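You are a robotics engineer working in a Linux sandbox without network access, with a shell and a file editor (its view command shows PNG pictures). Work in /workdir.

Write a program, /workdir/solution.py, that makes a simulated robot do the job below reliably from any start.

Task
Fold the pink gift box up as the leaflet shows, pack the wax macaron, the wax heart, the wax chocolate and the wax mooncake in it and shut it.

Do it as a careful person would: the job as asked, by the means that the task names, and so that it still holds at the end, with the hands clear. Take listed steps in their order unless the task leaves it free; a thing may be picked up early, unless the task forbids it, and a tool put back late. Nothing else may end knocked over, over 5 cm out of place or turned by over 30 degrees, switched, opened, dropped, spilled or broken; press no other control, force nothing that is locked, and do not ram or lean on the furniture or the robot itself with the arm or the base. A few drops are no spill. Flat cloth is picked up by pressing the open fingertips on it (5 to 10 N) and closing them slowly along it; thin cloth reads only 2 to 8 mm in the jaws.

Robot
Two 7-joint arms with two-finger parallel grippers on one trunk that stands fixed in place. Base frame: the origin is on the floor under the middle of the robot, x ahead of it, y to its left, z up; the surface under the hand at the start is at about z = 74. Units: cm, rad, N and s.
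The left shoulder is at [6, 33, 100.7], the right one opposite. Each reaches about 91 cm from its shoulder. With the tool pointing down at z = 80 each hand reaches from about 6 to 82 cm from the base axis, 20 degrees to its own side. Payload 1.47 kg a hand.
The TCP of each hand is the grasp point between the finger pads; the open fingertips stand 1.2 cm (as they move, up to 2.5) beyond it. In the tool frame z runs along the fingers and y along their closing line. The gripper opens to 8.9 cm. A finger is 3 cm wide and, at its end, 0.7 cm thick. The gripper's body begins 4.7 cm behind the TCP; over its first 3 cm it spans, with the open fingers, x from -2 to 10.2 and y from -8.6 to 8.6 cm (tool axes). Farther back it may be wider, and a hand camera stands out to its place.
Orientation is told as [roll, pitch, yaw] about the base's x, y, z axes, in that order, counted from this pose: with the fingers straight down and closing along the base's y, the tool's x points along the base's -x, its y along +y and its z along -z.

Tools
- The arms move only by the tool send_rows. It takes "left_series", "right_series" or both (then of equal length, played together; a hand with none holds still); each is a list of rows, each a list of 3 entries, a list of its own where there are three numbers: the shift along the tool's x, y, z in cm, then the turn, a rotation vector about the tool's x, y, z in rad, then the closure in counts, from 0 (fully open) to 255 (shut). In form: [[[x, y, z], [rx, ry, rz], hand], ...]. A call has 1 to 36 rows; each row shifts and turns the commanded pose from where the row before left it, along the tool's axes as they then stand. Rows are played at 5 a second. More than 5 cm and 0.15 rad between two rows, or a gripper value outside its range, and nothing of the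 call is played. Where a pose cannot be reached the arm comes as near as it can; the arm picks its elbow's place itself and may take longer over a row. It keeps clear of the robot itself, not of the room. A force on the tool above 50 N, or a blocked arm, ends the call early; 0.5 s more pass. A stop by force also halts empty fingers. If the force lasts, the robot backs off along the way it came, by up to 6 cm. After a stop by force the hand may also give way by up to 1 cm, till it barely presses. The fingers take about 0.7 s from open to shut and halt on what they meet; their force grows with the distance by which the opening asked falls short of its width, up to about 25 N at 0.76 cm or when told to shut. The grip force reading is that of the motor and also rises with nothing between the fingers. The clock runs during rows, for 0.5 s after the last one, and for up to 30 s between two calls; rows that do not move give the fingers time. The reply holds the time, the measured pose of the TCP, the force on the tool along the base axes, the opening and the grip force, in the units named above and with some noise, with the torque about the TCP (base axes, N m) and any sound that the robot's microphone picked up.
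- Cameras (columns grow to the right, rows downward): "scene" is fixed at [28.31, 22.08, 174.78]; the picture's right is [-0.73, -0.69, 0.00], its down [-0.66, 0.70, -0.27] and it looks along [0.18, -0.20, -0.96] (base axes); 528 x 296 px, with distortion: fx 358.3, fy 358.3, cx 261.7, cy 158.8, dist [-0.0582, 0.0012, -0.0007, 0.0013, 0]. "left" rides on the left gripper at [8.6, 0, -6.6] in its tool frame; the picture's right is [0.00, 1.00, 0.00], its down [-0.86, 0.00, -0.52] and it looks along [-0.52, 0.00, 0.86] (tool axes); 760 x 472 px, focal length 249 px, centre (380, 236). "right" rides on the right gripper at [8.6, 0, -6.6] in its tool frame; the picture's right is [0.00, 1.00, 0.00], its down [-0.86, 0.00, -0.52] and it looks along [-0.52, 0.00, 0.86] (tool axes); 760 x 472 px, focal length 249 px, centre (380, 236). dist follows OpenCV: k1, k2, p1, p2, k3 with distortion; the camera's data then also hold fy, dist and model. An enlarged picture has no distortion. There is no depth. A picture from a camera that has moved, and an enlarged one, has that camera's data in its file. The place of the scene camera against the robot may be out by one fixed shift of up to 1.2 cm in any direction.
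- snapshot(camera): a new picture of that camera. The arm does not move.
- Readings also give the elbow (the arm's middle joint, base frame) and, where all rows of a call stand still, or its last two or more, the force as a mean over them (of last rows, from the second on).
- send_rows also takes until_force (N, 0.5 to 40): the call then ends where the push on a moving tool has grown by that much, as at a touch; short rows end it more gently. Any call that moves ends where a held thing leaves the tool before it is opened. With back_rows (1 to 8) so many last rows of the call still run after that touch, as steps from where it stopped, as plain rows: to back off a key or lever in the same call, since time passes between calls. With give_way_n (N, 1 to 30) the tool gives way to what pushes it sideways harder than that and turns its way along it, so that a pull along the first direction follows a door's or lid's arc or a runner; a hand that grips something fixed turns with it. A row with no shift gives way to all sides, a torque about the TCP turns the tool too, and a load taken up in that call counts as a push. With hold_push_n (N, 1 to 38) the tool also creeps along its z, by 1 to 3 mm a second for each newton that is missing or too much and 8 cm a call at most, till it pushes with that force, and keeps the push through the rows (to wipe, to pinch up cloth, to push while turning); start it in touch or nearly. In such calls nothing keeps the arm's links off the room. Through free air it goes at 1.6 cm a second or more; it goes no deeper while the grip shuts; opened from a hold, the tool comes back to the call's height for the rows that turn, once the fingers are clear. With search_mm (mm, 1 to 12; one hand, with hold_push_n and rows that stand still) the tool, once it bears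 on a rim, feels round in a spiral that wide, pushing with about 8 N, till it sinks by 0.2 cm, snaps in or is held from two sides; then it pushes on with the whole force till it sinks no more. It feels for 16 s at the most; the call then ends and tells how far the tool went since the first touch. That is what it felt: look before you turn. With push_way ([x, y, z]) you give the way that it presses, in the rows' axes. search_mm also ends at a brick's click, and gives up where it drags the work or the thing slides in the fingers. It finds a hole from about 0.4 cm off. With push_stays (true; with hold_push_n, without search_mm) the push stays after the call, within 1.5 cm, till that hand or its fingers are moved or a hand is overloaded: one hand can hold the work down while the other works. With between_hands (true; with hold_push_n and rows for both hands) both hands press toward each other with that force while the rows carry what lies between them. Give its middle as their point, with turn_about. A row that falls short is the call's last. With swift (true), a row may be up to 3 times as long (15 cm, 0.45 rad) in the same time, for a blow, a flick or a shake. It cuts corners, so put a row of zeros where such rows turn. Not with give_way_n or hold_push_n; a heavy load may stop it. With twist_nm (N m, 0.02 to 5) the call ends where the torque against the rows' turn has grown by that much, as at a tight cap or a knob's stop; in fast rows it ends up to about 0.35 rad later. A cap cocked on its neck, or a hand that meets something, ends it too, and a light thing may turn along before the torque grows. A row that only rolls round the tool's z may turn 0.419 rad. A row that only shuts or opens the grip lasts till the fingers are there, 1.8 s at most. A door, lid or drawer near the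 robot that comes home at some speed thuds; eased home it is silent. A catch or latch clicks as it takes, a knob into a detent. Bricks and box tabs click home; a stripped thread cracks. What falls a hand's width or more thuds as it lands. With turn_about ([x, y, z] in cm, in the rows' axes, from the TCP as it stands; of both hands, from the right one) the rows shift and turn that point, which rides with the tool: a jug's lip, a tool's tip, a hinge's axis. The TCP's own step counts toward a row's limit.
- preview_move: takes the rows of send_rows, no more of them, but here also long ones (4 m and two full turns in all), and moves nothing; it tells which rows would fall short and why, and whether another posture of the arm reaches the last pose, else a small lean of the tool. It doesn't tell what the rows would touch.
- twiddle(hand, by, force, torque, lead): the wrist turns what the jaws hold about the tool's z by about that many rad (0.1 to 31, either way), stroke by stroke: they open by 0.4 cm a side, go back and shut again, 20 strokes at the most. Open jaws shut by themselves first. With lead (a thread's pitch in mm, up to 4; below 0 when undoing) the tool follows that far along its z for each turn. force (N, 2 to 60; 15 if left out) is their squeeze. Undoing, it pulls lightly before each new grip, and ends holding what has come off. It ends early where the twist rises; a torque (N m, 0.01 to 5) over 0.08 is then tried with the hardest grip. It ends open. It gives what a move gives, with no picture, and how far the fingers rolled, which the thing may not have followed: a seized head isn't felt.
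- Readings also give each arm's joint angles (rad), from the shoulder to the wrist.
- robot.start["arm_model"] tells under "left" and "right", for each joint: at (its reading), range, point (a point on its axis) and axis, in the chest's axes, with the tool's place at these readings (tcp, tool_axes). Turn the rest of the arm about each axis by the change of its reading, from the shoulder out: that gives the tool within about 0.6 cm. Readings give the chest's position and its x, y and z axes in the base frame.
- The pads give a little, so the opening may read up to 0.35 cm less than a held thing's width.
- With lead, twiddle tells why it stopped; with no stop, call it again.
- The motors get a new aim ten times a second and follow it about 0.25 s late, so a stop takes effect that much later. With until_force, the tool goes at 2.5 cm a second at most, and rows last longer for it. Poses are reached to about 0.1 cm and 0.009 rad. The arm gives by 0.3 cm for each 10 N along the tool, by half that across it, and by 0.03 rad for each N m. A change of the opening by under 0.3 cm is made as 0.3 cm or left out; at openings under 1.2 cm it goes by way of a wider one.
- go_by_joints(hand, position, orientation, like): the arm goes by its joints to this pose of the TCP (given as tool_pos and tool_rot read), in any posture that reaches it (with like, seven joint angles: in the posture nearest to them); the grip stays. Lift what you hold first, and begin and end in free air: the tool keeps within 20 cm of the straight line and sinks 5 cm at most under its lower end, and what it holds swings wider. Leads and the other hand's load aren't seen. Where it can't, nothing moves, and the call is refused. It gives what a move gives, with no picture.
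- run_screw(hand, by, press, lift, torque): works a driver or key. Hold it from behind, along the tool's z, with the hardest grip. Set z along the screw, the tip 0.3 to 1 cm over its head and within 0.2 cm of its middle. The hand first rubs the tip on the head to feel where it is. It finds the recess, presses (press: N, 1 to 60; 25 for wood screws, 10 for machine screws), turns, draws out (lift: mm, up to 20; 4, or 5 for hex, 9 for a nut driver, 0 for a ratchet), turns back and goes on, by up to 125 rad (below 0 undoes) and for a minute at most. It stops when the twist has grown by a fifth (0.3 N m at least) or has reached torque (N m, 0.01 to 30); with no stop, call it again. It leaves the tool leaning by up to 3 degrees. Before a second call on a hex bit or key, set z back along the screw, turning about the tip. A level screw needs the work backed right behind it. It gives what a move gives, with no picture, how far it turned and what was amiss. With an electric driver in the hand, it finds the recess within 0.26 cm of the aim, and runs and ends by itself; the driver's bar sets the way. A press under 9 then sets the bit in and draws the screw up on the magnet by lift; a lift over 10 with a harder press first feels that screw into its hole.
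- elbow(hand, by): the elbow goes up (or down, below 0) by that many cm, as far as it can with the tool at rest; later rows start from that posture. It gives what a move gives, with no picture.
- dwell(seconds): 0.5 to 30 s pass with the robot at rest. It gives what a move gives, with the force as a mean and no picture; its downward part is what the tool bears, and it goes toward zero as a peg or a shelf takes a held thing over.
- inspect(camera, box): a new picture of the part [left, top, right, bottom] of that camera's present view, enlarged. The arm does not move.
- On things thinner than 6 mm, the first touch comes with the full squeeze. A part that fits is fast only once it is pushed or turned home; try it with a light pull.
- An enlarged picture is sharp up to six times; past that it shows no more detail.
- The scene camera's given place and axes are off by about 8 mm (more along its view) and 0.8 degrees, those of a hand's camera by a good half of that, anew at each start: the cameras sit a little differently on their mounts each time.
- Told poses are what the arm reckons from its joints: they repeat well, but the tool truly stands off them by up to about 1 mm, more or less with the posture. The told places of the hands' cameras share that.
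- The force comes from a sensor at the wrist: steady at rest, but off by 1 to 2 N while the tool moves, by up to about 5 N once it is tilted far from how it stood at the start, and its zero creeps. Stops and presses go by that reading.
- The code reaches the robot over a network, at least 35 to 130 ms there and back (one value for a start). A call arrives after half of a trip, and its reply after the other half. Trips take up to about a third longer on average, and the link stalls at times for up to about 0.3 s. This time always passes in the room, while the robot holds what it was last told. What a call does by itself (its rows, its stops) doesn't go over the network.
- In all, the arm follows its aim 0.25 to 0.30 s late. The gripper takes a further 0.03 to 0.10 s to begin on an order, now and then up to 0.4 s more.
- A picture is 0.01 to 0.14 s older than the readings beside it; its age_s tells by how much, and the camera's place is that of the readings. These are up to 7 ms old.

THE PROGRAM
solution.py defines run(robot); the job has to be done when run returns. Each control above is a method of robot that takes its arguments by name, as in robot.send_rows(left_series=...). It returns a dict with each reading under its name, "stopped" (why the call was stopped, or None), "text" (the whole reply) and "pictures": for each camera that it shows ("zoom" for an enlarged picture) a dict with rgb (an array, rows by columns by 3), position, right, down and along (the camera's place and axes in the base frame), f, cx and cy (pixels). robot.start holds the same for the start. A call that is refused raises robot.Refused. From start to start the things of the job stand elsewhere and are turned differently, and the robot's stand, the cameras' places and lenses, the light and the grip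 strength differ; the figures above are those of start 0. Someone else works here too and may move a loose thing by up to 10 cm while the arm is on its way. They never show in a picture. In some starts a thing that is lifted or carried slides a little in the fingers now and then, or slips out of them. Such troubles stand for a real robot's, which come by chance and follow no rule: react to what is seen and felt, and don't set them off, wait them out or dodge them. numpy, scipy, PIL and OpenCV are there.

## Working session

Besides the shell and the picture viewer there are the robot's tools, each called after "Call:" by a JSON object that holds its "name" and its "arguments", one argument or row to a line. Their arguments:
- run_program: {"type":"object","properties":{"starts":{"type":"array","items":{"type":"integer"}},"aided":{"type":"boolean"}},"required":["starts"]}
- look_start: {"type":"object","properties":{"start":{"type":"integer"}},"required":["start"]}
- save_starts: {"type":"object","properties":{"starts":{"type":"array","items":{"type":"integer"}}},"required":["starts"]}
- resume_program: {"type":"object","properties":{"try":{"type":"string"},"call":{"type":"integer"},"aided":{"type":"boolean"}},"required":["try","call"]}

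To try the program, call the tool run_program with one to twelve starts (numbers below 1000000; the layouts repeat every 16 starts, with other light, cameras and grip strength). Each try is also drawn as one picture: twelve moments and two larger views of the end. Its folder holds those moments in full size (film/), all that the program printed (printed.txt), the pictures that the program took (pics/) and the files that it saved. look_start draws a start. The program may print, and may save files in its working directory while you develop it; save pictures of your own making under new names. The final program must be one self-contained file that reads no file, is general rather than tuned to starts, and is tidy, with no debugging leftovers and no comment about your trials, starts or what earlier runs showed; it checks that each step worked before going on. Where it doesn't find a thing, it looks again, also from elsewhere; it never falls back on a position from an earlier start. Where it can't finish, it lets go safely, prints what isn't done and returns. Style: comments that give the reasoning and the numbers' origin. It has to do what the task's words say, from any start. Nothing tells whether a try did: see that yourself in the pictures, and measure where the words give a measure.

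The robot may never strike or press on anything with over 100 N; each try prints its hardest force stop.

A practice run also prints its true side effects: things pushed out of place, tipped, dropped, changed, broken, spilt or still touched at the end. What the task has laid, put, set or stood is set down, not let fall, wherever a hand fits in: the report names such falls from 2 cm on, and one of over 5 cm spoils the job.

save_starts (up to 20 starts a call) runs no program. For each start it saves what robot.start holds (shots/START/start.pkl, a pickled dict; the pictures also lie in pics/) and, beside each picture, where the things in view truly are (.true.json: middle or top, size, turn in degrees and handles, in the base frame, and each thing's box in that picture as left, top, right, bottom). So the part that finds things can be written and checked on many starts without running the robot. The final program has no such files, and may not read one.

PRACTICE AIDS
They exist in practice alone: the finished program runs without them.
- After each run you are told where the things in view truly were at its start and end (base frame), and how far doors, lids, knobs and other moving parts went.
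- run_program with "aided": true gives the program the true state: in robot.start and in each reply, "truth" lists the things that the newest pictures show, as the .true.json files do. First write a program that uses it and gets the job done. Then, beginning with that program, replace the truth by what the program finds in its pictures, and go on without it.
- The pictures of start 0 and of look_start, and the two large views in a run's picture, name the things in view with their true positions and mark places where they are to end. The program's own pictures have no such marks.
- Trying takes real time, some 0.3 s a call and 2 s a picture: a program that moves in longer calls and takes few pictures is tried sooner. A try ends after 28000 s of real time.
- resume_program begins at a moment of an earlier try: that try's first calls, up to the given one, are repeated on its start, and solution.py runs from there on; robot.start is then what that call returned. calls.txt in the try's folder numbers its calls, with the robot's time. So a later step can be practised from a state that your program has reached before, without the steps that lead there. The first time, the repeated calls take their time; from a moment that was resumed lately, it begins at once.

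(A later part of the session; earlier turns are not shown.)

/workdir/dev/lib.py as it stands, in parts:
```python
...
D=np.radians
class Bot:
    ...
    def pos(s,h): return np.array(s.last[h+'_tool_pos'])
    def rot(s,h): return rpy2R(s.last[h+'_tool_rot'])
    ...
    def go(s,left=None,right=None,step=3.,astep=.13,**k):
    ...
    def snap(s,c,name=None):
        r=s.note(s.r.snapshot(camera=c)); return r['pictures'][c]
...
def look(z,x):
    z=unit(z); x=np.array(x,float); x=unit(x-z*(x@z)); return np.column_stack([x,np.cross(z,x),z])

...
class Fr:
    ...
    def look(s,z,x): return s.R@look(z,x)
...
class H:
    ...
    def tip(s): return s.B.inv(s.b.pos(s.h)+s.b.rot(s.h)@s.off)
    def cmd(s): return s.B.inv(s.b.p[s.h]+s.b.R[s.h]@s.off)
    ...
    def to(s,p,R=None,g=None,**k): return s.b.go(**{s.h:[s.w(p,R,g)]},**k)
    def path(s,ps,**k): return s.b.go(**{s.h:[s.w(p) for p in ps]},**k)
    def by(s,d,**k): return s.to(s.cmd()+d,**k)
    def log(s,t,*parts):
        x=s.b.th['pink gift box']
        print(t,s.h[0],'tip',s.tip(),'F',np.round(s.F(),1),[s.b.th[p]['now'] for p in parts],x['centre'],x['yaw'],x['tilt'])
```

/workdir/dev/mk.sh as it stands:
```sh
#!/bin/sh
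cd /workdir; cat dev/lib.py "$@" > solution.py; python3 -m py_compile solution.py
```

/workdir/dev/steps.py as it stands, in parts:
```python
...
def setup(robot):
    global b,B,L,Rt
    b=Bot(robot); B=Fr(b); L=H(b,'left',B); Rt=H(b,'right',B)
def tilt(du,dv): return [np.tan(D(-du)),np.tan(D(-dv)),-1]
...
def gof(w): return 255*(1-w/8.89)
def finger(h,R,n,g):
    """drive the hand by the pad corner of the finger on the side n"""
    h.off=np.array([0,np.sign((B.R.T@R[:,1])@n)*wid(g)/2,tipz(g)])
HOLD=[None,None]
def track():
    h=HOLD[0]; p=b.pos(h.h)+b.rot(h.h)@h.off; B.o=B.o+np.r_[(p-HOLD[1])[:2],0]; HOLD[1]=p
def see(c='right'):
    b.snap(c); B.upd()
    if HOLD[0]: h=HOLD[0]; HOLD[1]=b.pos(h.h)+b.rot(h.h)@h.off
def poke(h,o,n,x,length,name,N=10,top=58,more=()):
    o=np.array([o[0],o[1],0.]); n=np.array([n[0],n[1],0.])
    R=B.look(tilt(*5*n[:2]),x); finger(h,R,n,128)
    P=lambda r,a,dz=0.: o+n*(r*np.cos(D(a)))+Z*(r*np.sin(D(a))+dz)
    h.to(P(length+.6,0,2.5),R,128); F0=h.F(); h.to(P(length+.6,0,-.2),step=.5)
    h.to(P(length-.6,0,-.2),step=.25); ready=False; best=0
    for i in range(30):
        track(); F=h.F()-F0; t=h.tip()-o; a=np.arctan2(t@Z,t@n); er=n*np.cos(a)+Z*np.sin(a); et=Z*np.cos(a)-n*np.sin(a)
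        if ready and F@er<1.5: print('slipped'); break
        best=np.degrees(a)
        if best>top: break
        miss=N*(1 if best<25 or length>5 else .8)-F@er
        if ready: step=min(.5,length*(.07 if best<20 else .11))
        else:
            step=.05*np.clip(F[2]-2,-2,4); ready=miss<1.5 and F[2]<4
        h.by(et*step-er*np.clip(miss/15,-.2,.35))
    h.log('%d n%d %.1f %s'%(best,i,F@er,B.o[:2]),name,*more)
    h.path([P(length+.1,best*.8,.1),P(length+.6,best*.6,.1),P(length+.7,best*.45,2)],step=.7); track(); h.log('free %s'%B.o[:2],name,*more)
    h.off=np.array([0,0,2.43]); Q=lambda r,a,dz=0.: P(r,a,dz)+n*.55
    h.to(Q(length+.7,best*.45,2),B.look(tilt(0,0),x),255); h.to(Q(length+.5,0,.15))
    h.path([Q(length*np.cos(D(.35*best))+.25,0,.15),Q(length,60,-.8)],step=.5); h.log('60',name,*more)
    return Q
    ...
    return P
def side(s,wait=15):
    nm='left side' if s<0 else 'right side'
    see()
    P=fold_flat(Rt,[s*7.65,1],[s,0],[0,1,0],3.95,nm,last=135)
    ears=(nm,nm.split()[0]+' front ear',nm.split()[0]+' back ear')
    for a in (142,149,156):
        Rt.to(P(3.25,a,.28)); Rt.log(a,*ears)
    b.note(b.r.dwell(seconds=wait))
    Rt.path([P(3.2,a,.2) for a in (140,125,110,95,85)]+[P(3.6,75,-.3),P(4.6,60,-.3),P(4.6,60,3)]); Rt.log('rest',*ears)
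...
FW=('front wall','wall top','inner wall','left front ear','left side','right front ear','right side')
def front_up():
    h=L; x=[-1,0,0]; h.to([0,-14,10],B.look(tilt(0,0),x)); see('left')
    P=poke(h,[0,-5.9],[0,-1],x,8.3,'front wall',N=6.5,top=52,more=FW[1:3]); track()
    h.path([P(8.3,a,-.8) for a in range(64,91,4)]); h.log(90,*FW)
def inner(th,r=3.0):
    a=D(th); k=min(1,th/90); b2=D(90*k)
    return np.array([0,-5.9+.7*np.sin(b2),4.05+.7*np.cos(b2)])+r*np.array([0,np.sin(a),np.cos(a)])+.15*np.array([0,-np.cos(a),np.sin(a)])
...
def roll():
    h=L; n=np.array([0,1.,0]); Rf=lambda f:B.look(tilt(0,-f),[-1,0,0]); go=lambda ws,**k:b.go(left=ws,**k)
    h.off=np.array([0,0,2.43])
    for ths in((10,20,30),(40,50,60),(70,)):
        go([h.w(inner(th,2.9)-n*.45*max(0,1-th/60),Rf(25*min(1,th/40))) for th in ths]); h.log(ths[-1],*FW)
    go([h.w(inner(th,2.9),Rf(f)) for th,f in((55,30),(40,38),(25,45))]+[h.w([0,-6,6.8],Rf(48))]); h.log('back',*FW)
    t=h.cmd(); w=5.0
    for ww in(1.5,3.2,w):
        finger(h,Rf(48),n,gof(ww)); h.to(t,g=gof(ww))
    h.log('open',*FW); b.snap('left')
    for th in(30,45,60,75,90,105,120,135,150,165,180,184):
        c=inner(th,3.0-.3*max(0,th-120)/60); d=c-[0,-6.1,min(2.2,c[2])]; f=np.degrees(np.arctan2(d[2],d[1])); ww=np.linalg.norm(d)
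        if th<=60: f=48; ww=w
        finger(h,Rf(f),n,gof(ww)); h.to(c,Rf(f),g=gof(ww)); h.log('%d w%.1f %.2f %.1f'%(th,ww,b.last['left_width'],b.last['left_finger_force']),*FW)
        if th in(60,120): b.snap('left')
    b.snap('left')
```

```bash
cd /workdir; python3 - <<'E'
s=open('dev/steps.py').read()
a=s.index('def poke'); e=s.index('def side(')
s=s[:a]+'''def poke(h,o,n,x,length,name,N=10,top=40,more=()):
    o=np.array([o[0],o[1],0.]); n=np.array([n[0],n[1],0.])
    R=B.look(tilt(*5*n[:2]),x); finger(h,R,n,128)
    P=lambda r,a,dz=0.: o+n*(r*np.cos(D(a)))+Z*(r*np.sin(D(a))+dz)
    h.to(P(length+.6,0,2.5),R,128); F0=h.F(); h.to(P(length+.6,0,-.2),step=.5)
    h.to(P(length-.6,0,-.2),step=.25); ready=False; best=0
    for i in range(30):
        track(); F=h.F()-F0; t=h.tip()-o; a=np.arctan2(t@Z,t@n); er=n*np.cos(a)+Z*np.sin(a); et=Z*np.cos(a)-n*np.sin(a)
        if ready and F@er<1.5: print('slipped'); break
        best=np.degrees(a)
        if best>top: break
        miss=N-F@er
        if ready: step=min(.5,length*(.07 if best<20 else .1))
        else:
            step=.05*np.clip(F[2]-2,-2,4); ready=miss<1.5 and F[2]<4
        h.by(et*step-er*np.clip(miss/15,-.2,.35))
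    h.log('poke %d n%d %.1f'%(best,i,F@er),name,*more)
    R=B.look(tilt(*15*n[:2]),x)
    b.go(**{h.h:[h.w(P(length+.1,best*.9,.1)),h.w(P(length+.7,best*.7,.3)),h.w(P(length+.7,0,1),R),h.w(P(length+.4,0,.3),R)]},step=.7); track(); h.log('free',name,*more)
    touched=False
    for i in range(30):
        F=h.F()-F0; t=h.tip()-o; f=F@n
        if t@n<length*.45 or (touched and f<.7): break
        touched|=f>2
        if not touched and t@n<length*.7: break
        k=length/4
        h.by(Z*(.28*k if touched else 0)-n*(np.clip((.65*N-f)/15+.12*k*touched,0,.5*k))); track()
        h.log('  drag',name,*more)
    return P
def fold_flat(h,o,n,x,length,name,last=168,N=10):
    P=poke(h,o,n,x,length,name,N); n=np.array([n[0],n[1],0.]); Q=lambda r,a,dz=0.: P(r,a,dz)+n*.55
    h.path([P(length,75,-.8),P(length,90,-.8),P(length,60,-.8),P(length+.3,35,-.3),P(length+.3,20,3)],step=.8); track(); h.log('free',name)
    h.off=np.array([0,0,2.43]); h.to(Q(length+.3,20,3),B.look(tilt(0,0),x),255); h.to(Q(length+.2,20,0))
    h.path([Q(length,a,-.7) for a in range(36,91,6)]+[Q(length-.7,a,.15+.15*abs(np.cos(D(a)))) for a in np.linspace(100,last,4)]); h.log('over',name)
    return Q
'''+s[e:]
a=s.index("    P=poke(h,[0,-5.9]"); e=s.index('def inner')
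s=s[:a]+'''    P=poke(h,[0,-5.9],[0,-1],x,8.3,'front wall',N=6.5,top=41,more=FW[1:3]); track()
    h.path([P(8.3,a,-.9) for a in range(68,91,4)]); h.log(90,*FW)
'''+s[e:]
a=s.index("    h.off=np.array([0,0,2.43])\n    for ths"); e=s.index("    for th in(30,45")
s=s[:a]+'''    t=h.cmd(); finger(h,Rf(15),-n,gof(2.8)); h.to(t,g=gof(2.8))
    for ths in((10,20,30),(40,50,60)):
        go([h.w(inner(th,2.9)) for th in ths]); h.log(ths[-1],*FW)
    go([h.w(inner(th,2.9)) for th in (45,30,15)]+[h.w([0,-8,7.3]),h.w([0,-13.5,7.3+3])]); h.log('back',*FW)
    w=5.0; finger(h,Rf(48),n,gof(w)); h.to([0,-11,8.5],Rf(48),gof(w)); h.to([0,-10,6.6]); h.to([0,-6,6.8],step=1)
    h.log('open',*FW); b.snap('left')
'''+s[e:]
open('dev/steps.py','w').write(s)
E
cat > dev/e09.py <<'E'
def run(robot):
    setup(robot); HOLD[:]=Rt,b.pos('right')+b.rot('right')@Rt.off; see('left'); front_up(); roll(); b.snap('right')
E
dev/mk.sh dev/steps.py dev/e09.py
```

```text
(no output)
```

Call:
{"name": "resume_program", "arguments": {
  "try": "028_start2",
  "call": 121,
  "aided": true
}}

```text
start 2: the program ran to its end; ended at 256 s after 61 calls; force stops 1, the hardest at 50 N; side effects: sweet box is still touched; sweet box inner is still touched; picture: runs/029_start2/film.png
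truly, at the start (base frame, cm): pink gift box middle [48.9, -6.1, 74.1], turned 177.0 degrees; wax macaron middle [53.3, 21.7, 75.0], turned -23.0 degrees; pink gift box inside top [48.9, -6.3, 74.3], turned 177.0 degrees; wax heart middle [69.8, 13.6, 74.9], turned -86.0 degrees; wax chocolate middle [51.3, -37.0, 74.8], turned 177.0 degrees; wax mooncake middle [69.6, -29.9, 74.9], turned -21.0 degrees; core pin middle [47.0, 30.5, 77.3], turned -90.0 degrees; pink gift box inner wall middle [49.5, 6.3, 74.1], turned to 0.0 degrees (shut 90.0, open 0.0); pink gift box right lid wing middle [39.5, -21.1, 74.1], turned to 0.0 degrees (shut 90.0, open 0.0); pink gift box wall top middle [49.4, 4.1, 74.1], turned to -0.0 degrees (shut 90.0, open 0.0); pink gift box right front ear middle [39.7, 2.4, 74.1], turned to -0.0 degrees (shut 90.0, open 0.0); pink gift box lid middle [48.1, -21.3, 74.1], turned to -0.0 degrees (shut 90.0, open 0.0); pink gift box front wall middle [49.3, 1.8, 74.1], turned to -0.0 degrees (shut 90.0, open 0.0); core pin middle [47.0, 34.5, 77.3], turned -90.0 degrees; pink gift box lid flap middle [47.7, -28.2, 74.1], turned to 0.0 degrees (shut 90.0, open 0.0); pink gift box right back ear middle [38.9, -13.4, 74.1], turned to 0.0 degrees (shut 90.0, open 0.0)
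truly, at the end (base frame, cm): pink gift box middle [53.0, -10.8, 74.1], turned -179.0 degrees; wax macaron middle [53.3, 21.7, 75.0], turned -23.0 degrees; pink gift box inside top [53.0, -11.0, 74.3], turned -179.0 degrees; wax heart middle [69.8, 13.6, 74.9], turned -86.0 degrees; wax chocolate middle [51.3, -37.0, 74.8], turned 177.0 degrees; wax mooncake middle [69.6, -29.9, 74.9], turned -21.0 degrees; pink gift box inner wall middle [52.9, 1.5, 75.0], turned to 10.6 degrees (shut 90.0, open 0.0); pink gift box wall top middle [52.9, -0.7, 74.4], turned to 3.6 degrees (shut 90.0, open 0.0); pink gift box front wall middle [52.9, -3.0, 74.3], turned to 3.1 degrees (shut 90.0, open 0.0); pink gift box left front ear middle [58.5, -4.7, 76.4], turned to 77.8 degrees (shut 90.0, open 0.0); pink gift box right front ear middle [47.4, -4.8, 76.4], turned to 77.4 degrees (shut 90.0, open 0.0); pink gift box left side middle [60.9, -10.7, 76.1], turned to 82.5 degrees (shut 90.0, open 0.0); pink gift box right side middle [45.1, -10.9, 76.1], turned to 82.7 degrees (shut 90.0, open 0.0); pink gift box left back ear middle [58.8, -16.7, 76.4], turned to 80.3 degrees (shut 90.0, open 0.0); pink gift box right back ear middle [47.4, -16.9, 76.3], turned to 78.9 degrees (shut 90.0, open 0.0); pink gift box back wall middle [53.1, -18.7, 74.1], turned to -0.0 degrees (shut 90.0, open 0.0)
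truly, parts that move: pink gift box inner wall turns from 90 (shut) to 0 (open) degrees: 0 at the start, -1.1 to 16 on the way, 10.6 at the end; pink gift box right lid wing turns from 90 (shut) to 0 (open) degrees: 0 at the start, 0 to 0 on the way, 0 at the end; pink gift box wall top turns from 90 (shut) to 0 (open) degrees: -0 at the start, -1.4 to 14.8 on the way, 3.6 at the end; pink gift box right front ear turns from 90 (shut) to 0 (open) degrees: -0 at the start, -0 to 80.6 on the way, 77.4 at the end; pink gift box lid turns from 90 (shut) to 0 (open) degrees: -0 at the start, -0.2 to -0 on the way, 0 at the end; pink gift box front wall turns from 90 (shut) to 0 (open) degrees: -0 at the start, -0.1 to 48.5 on the way, 3.1 at the end; pink gift box lid flap turns from 90 (shut) to 0 (open) degrees: 0 at the start, 0 to 0 on the way, 0 at the end; pink gift box right back ear turns from 90 (shut) to 0 (open) degrees: 0 at the start, 0 to 79.2 on the way, 78.9 at the end
 0.  -1.3 -0.8] [48.5, 7.8, 6.6] [52.5, -4.5, 74.1] -180.0 0
  drag l tip [  0.03 -10.05   7.34] F [-0.1 -0.5  0. ] [19.6, 0.2, 0.4] [52.5, -4.5, 74.1] -180.0 0
90 l tip [ 0.01 -6.1   7.42] F [-0.2 -0.4  0.4] [19.6, 0.2, 0.4, 78.2, 82.6, 77.8, 82.7] [52.5, -4.5, 74.1] -180.0 0
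30 l tip [ 0.01 -4.13  7.27] F [ 0.  -0.5  0. ] [19.6, 0.2, 0.4, 78.2, 82.6, 77.8, 82.7] [52.5, -4.5, 74.1] -180.0 0
60 l tip [-0.03 -2.77  6.02] F [-0.2 -0.4  0.4] [19.6, 0.2, 0.4, 78.2, 82.6, 77.8, 82.7] [52.5, -4.5, 74.1] -180.0 0
back l tip [  0.06 -13.4   10.33] F [-0.1 -0.4  0.1] [19.6, 0.2, 0.4, 78.2, 82.6, 77.8, 82.7] [52.5, -4.5, 74.1] -180.0 0
   >> stopped in row 5 (left hand): the force on the tool passed its limit at 50 N (the readings are from after the stop); the commanded pose is now the mea
open l tip [-0.58 -7.24  6.94] F [-0.5 -0.4  0.3] [10.9, 5.7, 13.8, 77.9, 82.5, 77.5, 82.7] [53.0, -6.8, 74.1] 179.0 0
30 w5.0 4.86 0.1 l tip [-0.09 -4.28  7.45] F [-0.3 -0.4  0.2] [10.4, 7.3, 15.6, 77.9, 82.5, 77.4, 82.7] [52.9, -9.0, 74.1] -180.0 0
45 w5.0 4.86 0.6 l tip [-0.06 -3.54  6.84] F [ 0.6 -2.7  1.3] [6.5, 7.1, 16.0, 77.8, 82.5, 77.4, 82.7] [53.0, -9.9, 74.1] -179.0 0
60 w5.0 4.86 0.3 l tip [-0.1  -2.88  6.16] F [ 0.2 -2.5  1.1] [3.0, 5.8, 14.2, 77.8, 82.5, 77.4, 82.7] [53.0, -10.8, 74.1] -179.0 0
75 w4.8 4.86 0.1 l tip [-0.1  -2.48  5.26] F [ 0.  -0.4  0.5] [5.1, 4.2, 11.3, 77.8, 82.5, 77.4, 82.7] [53.0, -10.8, 74.1] -179.0 0
90 w4.4 4.37 0.1 l tip [-0.07 -2.26  4.21] F [-0.5 -0.4  0.6] [6.0, 4.1, 11.2, 77.8, 82.5, 77.4, 82.7] [53.0, -10.8, 74.1] -179.0 0
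105 w4.0 4.07 0.0 l tip [-0.05 -2.32  3.44] F [-0.1 -0.5  0.7] [7.0, 4.0, 11.1, 77.8, 82.5, 77.4, 82.7] [53.0, -10.8, 74.1] -179.0 0
120 w3.6 3.57 0.0 l tip [-0.05 -2.63  2.7 ] F [-0.3 -0.2  0.7] [7.6, 4.0, 11.1, 77.8, 82.5, 77.4, 82.7] [53.0, -10.8, 74.1] -179.0 0
135 w3.1 3.04 0.0 l tip [-0.12 -3.09  2.19] F [ 0.2 -0.4  0.4] [8.1, 4.0, 11.1, 77.8, 82.5, 77.4, 82.7] [53.0, -10.8, 74.1] -179.0 0
150 w2.5 2.43 0.1 l tip [-0.07 -3.76  1.75] F [-0.1 -0.6  0.4] [4.7, 4.0, 11.1, 77.8, 82.5, 77.4, 82.7] [53.0, -10.8, 74.1] -179.0 0
165 w1.8 1.75 0.2 l tip [-0.11 -4.43  1.48] F [-0.8 -0.1  0.9] [3.1, 4.0, 11.1, 77.8, 82.5, 77.4, 82.7] [53.0, -10.8, 74.1] -179.0 0
180 w1.0 1.03 0.0 l tip [-0.07 -5.16  1.43] F [ 0.  -0.4  0.6] [2.7, 3.8, 10.9, 77.8, 82.5, 77.4, 82.7] [53.0, -10.8, 74.1] -179.0 0
184 w0.9 0.76 0.1 l tip [-0.07 -5.36  1.45] F [-0.2 -0.4  0.3] [3.1, 3.6, 10.6, 77.8, 82.5, 77.4, 82.7] [53.0, -10.8, 74.1] -179.0 0
```

```bash
cd /workdir; head -22 runs/029_start2/printed.txt| sed 's/\[5[0-9.]*, -[0-9.]*, 74.*//';  grep snapshot runs/029_start2/calls.txt | tr '\n' ';'
```

```text
poke 43 n14 7.1 l tip [ -0.02 -11.61   5.47] F [-0.2 -6.9  3.3] [28.4, 14.8, 13.2] 
free l tip [  0.01 -14.57   0.33] F [-0.1 -0.3  0. ] [7.0, -1.4, -1.1] 
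  drag l tip [  0.03 -14.32   0.36] F [-0.2 -0.3  0.1] [7.0, -1.4, -1.1] 
  drag l tip [  0.02 -14.02   0.37] F [ 0.1 -0.3 -0.1] [7.0, -1.4, -1.1] 
  drag l tip [  0.05 -13.88   0.32] F [ 0.8 -3.   0.4] [7.4, -1.4, -1.1] 
  drag l tip [  0.02 -13.75   0.86] F [ 1.2 -4.9  0.3] [10.5, -0.5, -0.8] 
  drag l tip [  0.02 -13.61   1.56] F [ 0.8 -5.9  0.7] [13.6, 1.4, 0.9] 
  drag l tip [  0.01 -13.45   2.1 ] F [ 1.1 -5.4  0.7] [16.1, 2.9, 2.3] 
  drag l tip [ -0.01 -13.21   2.69] F [ 1.6 -5.7  1.6] [19.1, 4.6, 3.7] 
  drag l tip [ -0.03 -12.97   3.24] F [ 0.8 -4.6  0.6] [21.9, 6.1, 5.1] 
  drag l tip [ -0.01 -12.67   3.81] F [-0.3 -3.6  0. ] [25.3, 7.4, 6.2] 
  drag l tip [ -0.01 -12.28   4.39] F [-0.2 -3.   0. ] [29.3, 8.4, 7.0] 
  drag l tip [  0.04 -11.83   4.98] F [-0.8 -1.8 -0.6] [34.3, 8.5, 7.0] 
  drag l tip [  0.05 -11.41   5.5 ] F [-0.3 -1.7 -1.1] [39.2, 8.4, 7.0] 
  drag l tip [  0.06 -10.95   6.13] F [-0.1 -1.6 -0.9] [43.9, 8.1, 6.8] 
  drag l tip [  0.06 -10.52   6.65] F [ 0.  -1.3 -0.8] [48.5, 7.8, 6.6] 
  drag l tip [  0.03 -10.05   7.34] F [-0.1 -0.5  0. ] [19.6, 0.2, 0.4] 
90 l tip [ 0.01 -6.1   7.42] F [-0.2 -0.4  0.4] [19.6, 0.2, 0.4, 78.2, 82.6, 77.8, 82.7] 
30 l tip [ 0.01 -4.13  7.27] F [ 0.  -0.5  0. ] [19.6, 0.2, 0.4, 78.2, 82.6, 77.8, 82.7] 
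60 l tip [-0.03 -2.77  6.02] F [-0.2 -0.4  0.4] [19.6, 0.2, 0.4, 78.2, 82.6, 77.8, 82.7] 
back l tip [  0.06 -13.4   10.33] F [-0.1 -0.4  0.1] [19.6, 0.2, 0.4, 78.2, 82.6, 77.8, 82.7] 
   >> stopped in row 5 (left hand): the force on the tool passed its limit at 50 N (the readings are from after the stop); the commanded pose is now the mea
7 8.6 s snapshot;17 28.6 s snapshot;45 74.0 s snapshot;51 86.4 s snapshot;81 133.3 s snapshot;94 152.4 s snapshot;100 163.7 s snapshot;105 174.4 s snapshot;106 174.5 s snapshot;107 174.6 s snapshot;122 198.2 s snapshot;124 201.3 s snapshot;166 242.2 s snapshot;170 245.2 s snapshot;175 249.9 s snapshot;181 256.2 s snapshot;182 256.3 s snapshot;
```

```bash
cd /workdir; ls; cat dev/lib.py
```

```text
__pycache__
dev
pics
runs
shots
solution.py
start0
view
import numpy as np, cv2
from scipy.spatial.transform import Rotation as Rot, Slerp
np.set_printoptions(precision=2,suppress=True,linewidth=200)
R0=np.diag([-1.,1,-1])
def rpy2R(a): return Rot.from_euler('xyz',a).as_matrix()@R0
def R2rpy(R): return Rot.from_matrix(R@R0).as_euler('xyz')
def Rz(a): return Rot.from_rotvec([0,0,a]).as_matrix()
def Ry(a): return Rot.from_rotvec([0,a,0]).as_matrix()
def Rx(a): return Rot.from_rotvec([a,0,0]).as_matrix()
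def unit(v): v=np.asarray(v,float); return v/np.linalg.norm(v)
D=np.radians
class Bot:
    def __init__(s,robot):
        s.r=robot; s.last=robot.start; s.p={}; s.R={}; s.g={}; s.th={}; s.n=0
        for h in('left','right'):
            s.sync(h); s.g[h]=int(np.clip(round(255*(1-s.last[h+'_width']/8.9)),0,255))
        s.note(robot.start)
    def note(s,r):
        if 'clock' in r: s.last=r
        elif 'truth' in r: s.last=dict(s.last,truth=r['truth'])
        for t in r.get('truth',[]) or []:
            s.th[t['name'].replace('pink gift box ','')]=t
        return r
    def pos(s,h): return np.array(s.last[h+'_tool_pos'])
    def rot(s,h): return rpy2R(s.last[h+'_tool_rot'])
    def F(s,h): return np.array(s.last.get(h+'_mean force',s.last[h+'_contact_force']))
    def sync(s,h): s.p[h]=s.pos(h); s.R[h]=s.rot(h)
    def joints(s,h,p,R,**k):
        r=s.note(s.r.go_by_joints(hand=h,position=list(map(float,p)),orientation=list(map(float,R2rpy(R))),**k))
        s.p[h]=np.array(p,float); s.R[h]=R; return r
    def expand(s,h,wps,step,astep):
        p,R,g=s.p[h],s.R[h],s.g[h]; out=[]
        for w in wps:
            q=p if w[0] is None else np.array(w[0],float); Q=R if len(w)<2 or w[1] is None else w[1]; k=g if len(w)<3 or w[2] is None else w[2]
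            rv=Rot.from_matrix(R.T@Q).as_rotvec()
            n=max(1,int(np.ceil(max(np.linalg.norm(q-p)/step,np.linalg.norm(rv)/astep)-1e-6)))
            for i in range(1,n+1): out.append((p+(q-p)*i/n,R@Rot.from_rotvec(rv*i/n).as_matrix(),k))
            p,R,g=q,Q,k
        return out
    def go(s,left=None,right=None,step=3.,astep=.13,**k):
        P={h:s.expand(h,w,step,astep) for h,w in(('left',left),('right',right)) if w}
        n=max(map(len,P.values()))
        for h in P: P[h]+=[P[h][-1]]*(n-len(P[h]))
        for a in range(0,n,36):
            A={}
            for h in P:
                rows=[]
                for q,Q,g in P[h][a:a+36]:
                    rows.append([(s.R[h].T@(q-s.p[h])).tolist(),Rot.from_matrix(s.R[h].T@Q).as_rotvec().tolist(),float(g)])
                    s.p[h],s.R[h],s.g[h]=q,Q,g
                A[h+'_series']=rows
            r=s.note(s.r.send_rows(**A,**k))
            if r['stopped'] or 'out of reach' in r['text']:
                for h in P: s.sync(h)
                break
        for l in r['text'].split('\n'):
            if not l.startswith(('left_','right_','clock','chest','left joints','right joints','stops so','hardest')) and 'as much as was asked' not in l: print('   >>',l[:150])
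        return r
    def mv(s,h,p=None,R=None,g=None,**k): return s.go(**{h:[(p,R,g)]},**k)
    def snap(s,c,name=None):
        r=s.note(s.r.snapshot(camera=c)); return r['pictures'][c]
    def zoom(s,c,box):
        r=s.note(s.r.inspect(camera=c,box=[int(x) for x in box])); return r['pictures']['zoom']
    def st(s,h,tag=''):
        print(tag,h,'t=%.1f'%s.last['clock'],'p',s.pos(h),'err',s.pos(h)-s.p[h],'F',s.F(h),'w',s.last[h+'_width'],s.last[h+'_finger_force'])
    def ang(s,tag=''):
        b=s.th['pink gift box']
        print(tag,'box',b['centre'],b['yaw'],b['tilt'],{''.join(w[0] for w in t['name'].split()[3:]):t['now'] for t in s.last['truth'] if 'now' in t and abs(t['now'])>0.5})
def look(z,x):
    z=unit(z); x=np.array(x,float); x=unit(x-z*(x@z)); return np.column_stack([x,np.cross(z,x),z])

def proj(c,P):
    d=np.asarray(P,float)-c['position']; z=d@c['along']
    return np.stack([c['cx']+c['f']*(d@c['right'])/z,c['cy']+c['f']*(d@c['down'])/z],-1)
class Fr:
    def __init__(s,b):
        s.b=b; s.upd()
    def upd(s):
        b=s.b; t=b.th['pink gift box']; s.o=np.array([*t['centre'][:2],74.]); a=[D(t['yaw'])]
        for t in b.last['truth']:
            n=t['name'][14:]; k={'back wall':0,'lid':0,'lid flap':0,'front wall':180,'wall top':180,'inner wall':180,'right side':90,'left side':-90}.get(n)
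            if k is not None: a+=[a[0]+(np.arctan2(t['axis'][1],t['axis'][0])+D(k)-a[0]+np.pi)%(2*np.pi)-np.pi]*2
        s.a=np.mean(a); s.R=Rz(s.a)
    def __call__(s,u,v,z): return s.o+s.R@[u,v,z]
    def d(s,u,v,z): return s.R@np.array([u,v,z],float)
    def inv(s,p): return s.R.T@(np.array(p)-s.o)
    def look(s,z,x): return s.R@look(z,x)
def tipz(g): return np.interp(g,[0,64,128,200,255],[1.24,1.94,2.38,2.51,2.43])
class H:
    """one hand, driven by a point on its fingers, in the box frame"""
    def __init__(s,b,h,B): s.b=b; s.h=h; s.B=B; s.off=np.array([0,0,2.43])
    def tip(s): return s.B.inv(s.b.pos(s.h)+s.b.rot(s.h)@s.off)
    def cmd(s): return s.B.inv(s.b.p[s.h]+s.b.R[s.h]@s.off)
    def F(s): return s.B.R.T@s.b.F(s.h)
    def w(s,p,R=None,g=None):
        R=s.b.R[s.h] if R is None else R
        return (s.B(*p)-R@s.off,R,g)
    def to(s,p,R=None,g=None,**k): return s.b.go(**{s.h:[s.w(p,R,g)]},**k)
    def path(s,ps,**k): return s.b.go(**{s.h:[s.w(p) for p in ps]},**k)
    def by(s,d,**k): return s.to(s.cmd()+d,**k)
    def log(s,t,*parts):
        x=s.b.th['pink gift box']
        print(t,s.h[0],'tip',s.tip(),'F',np.round(s.F(),1),[s.b.th[p]['now'] for p in parts],x['centre'],x['yaw'],x['tilt'])
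```

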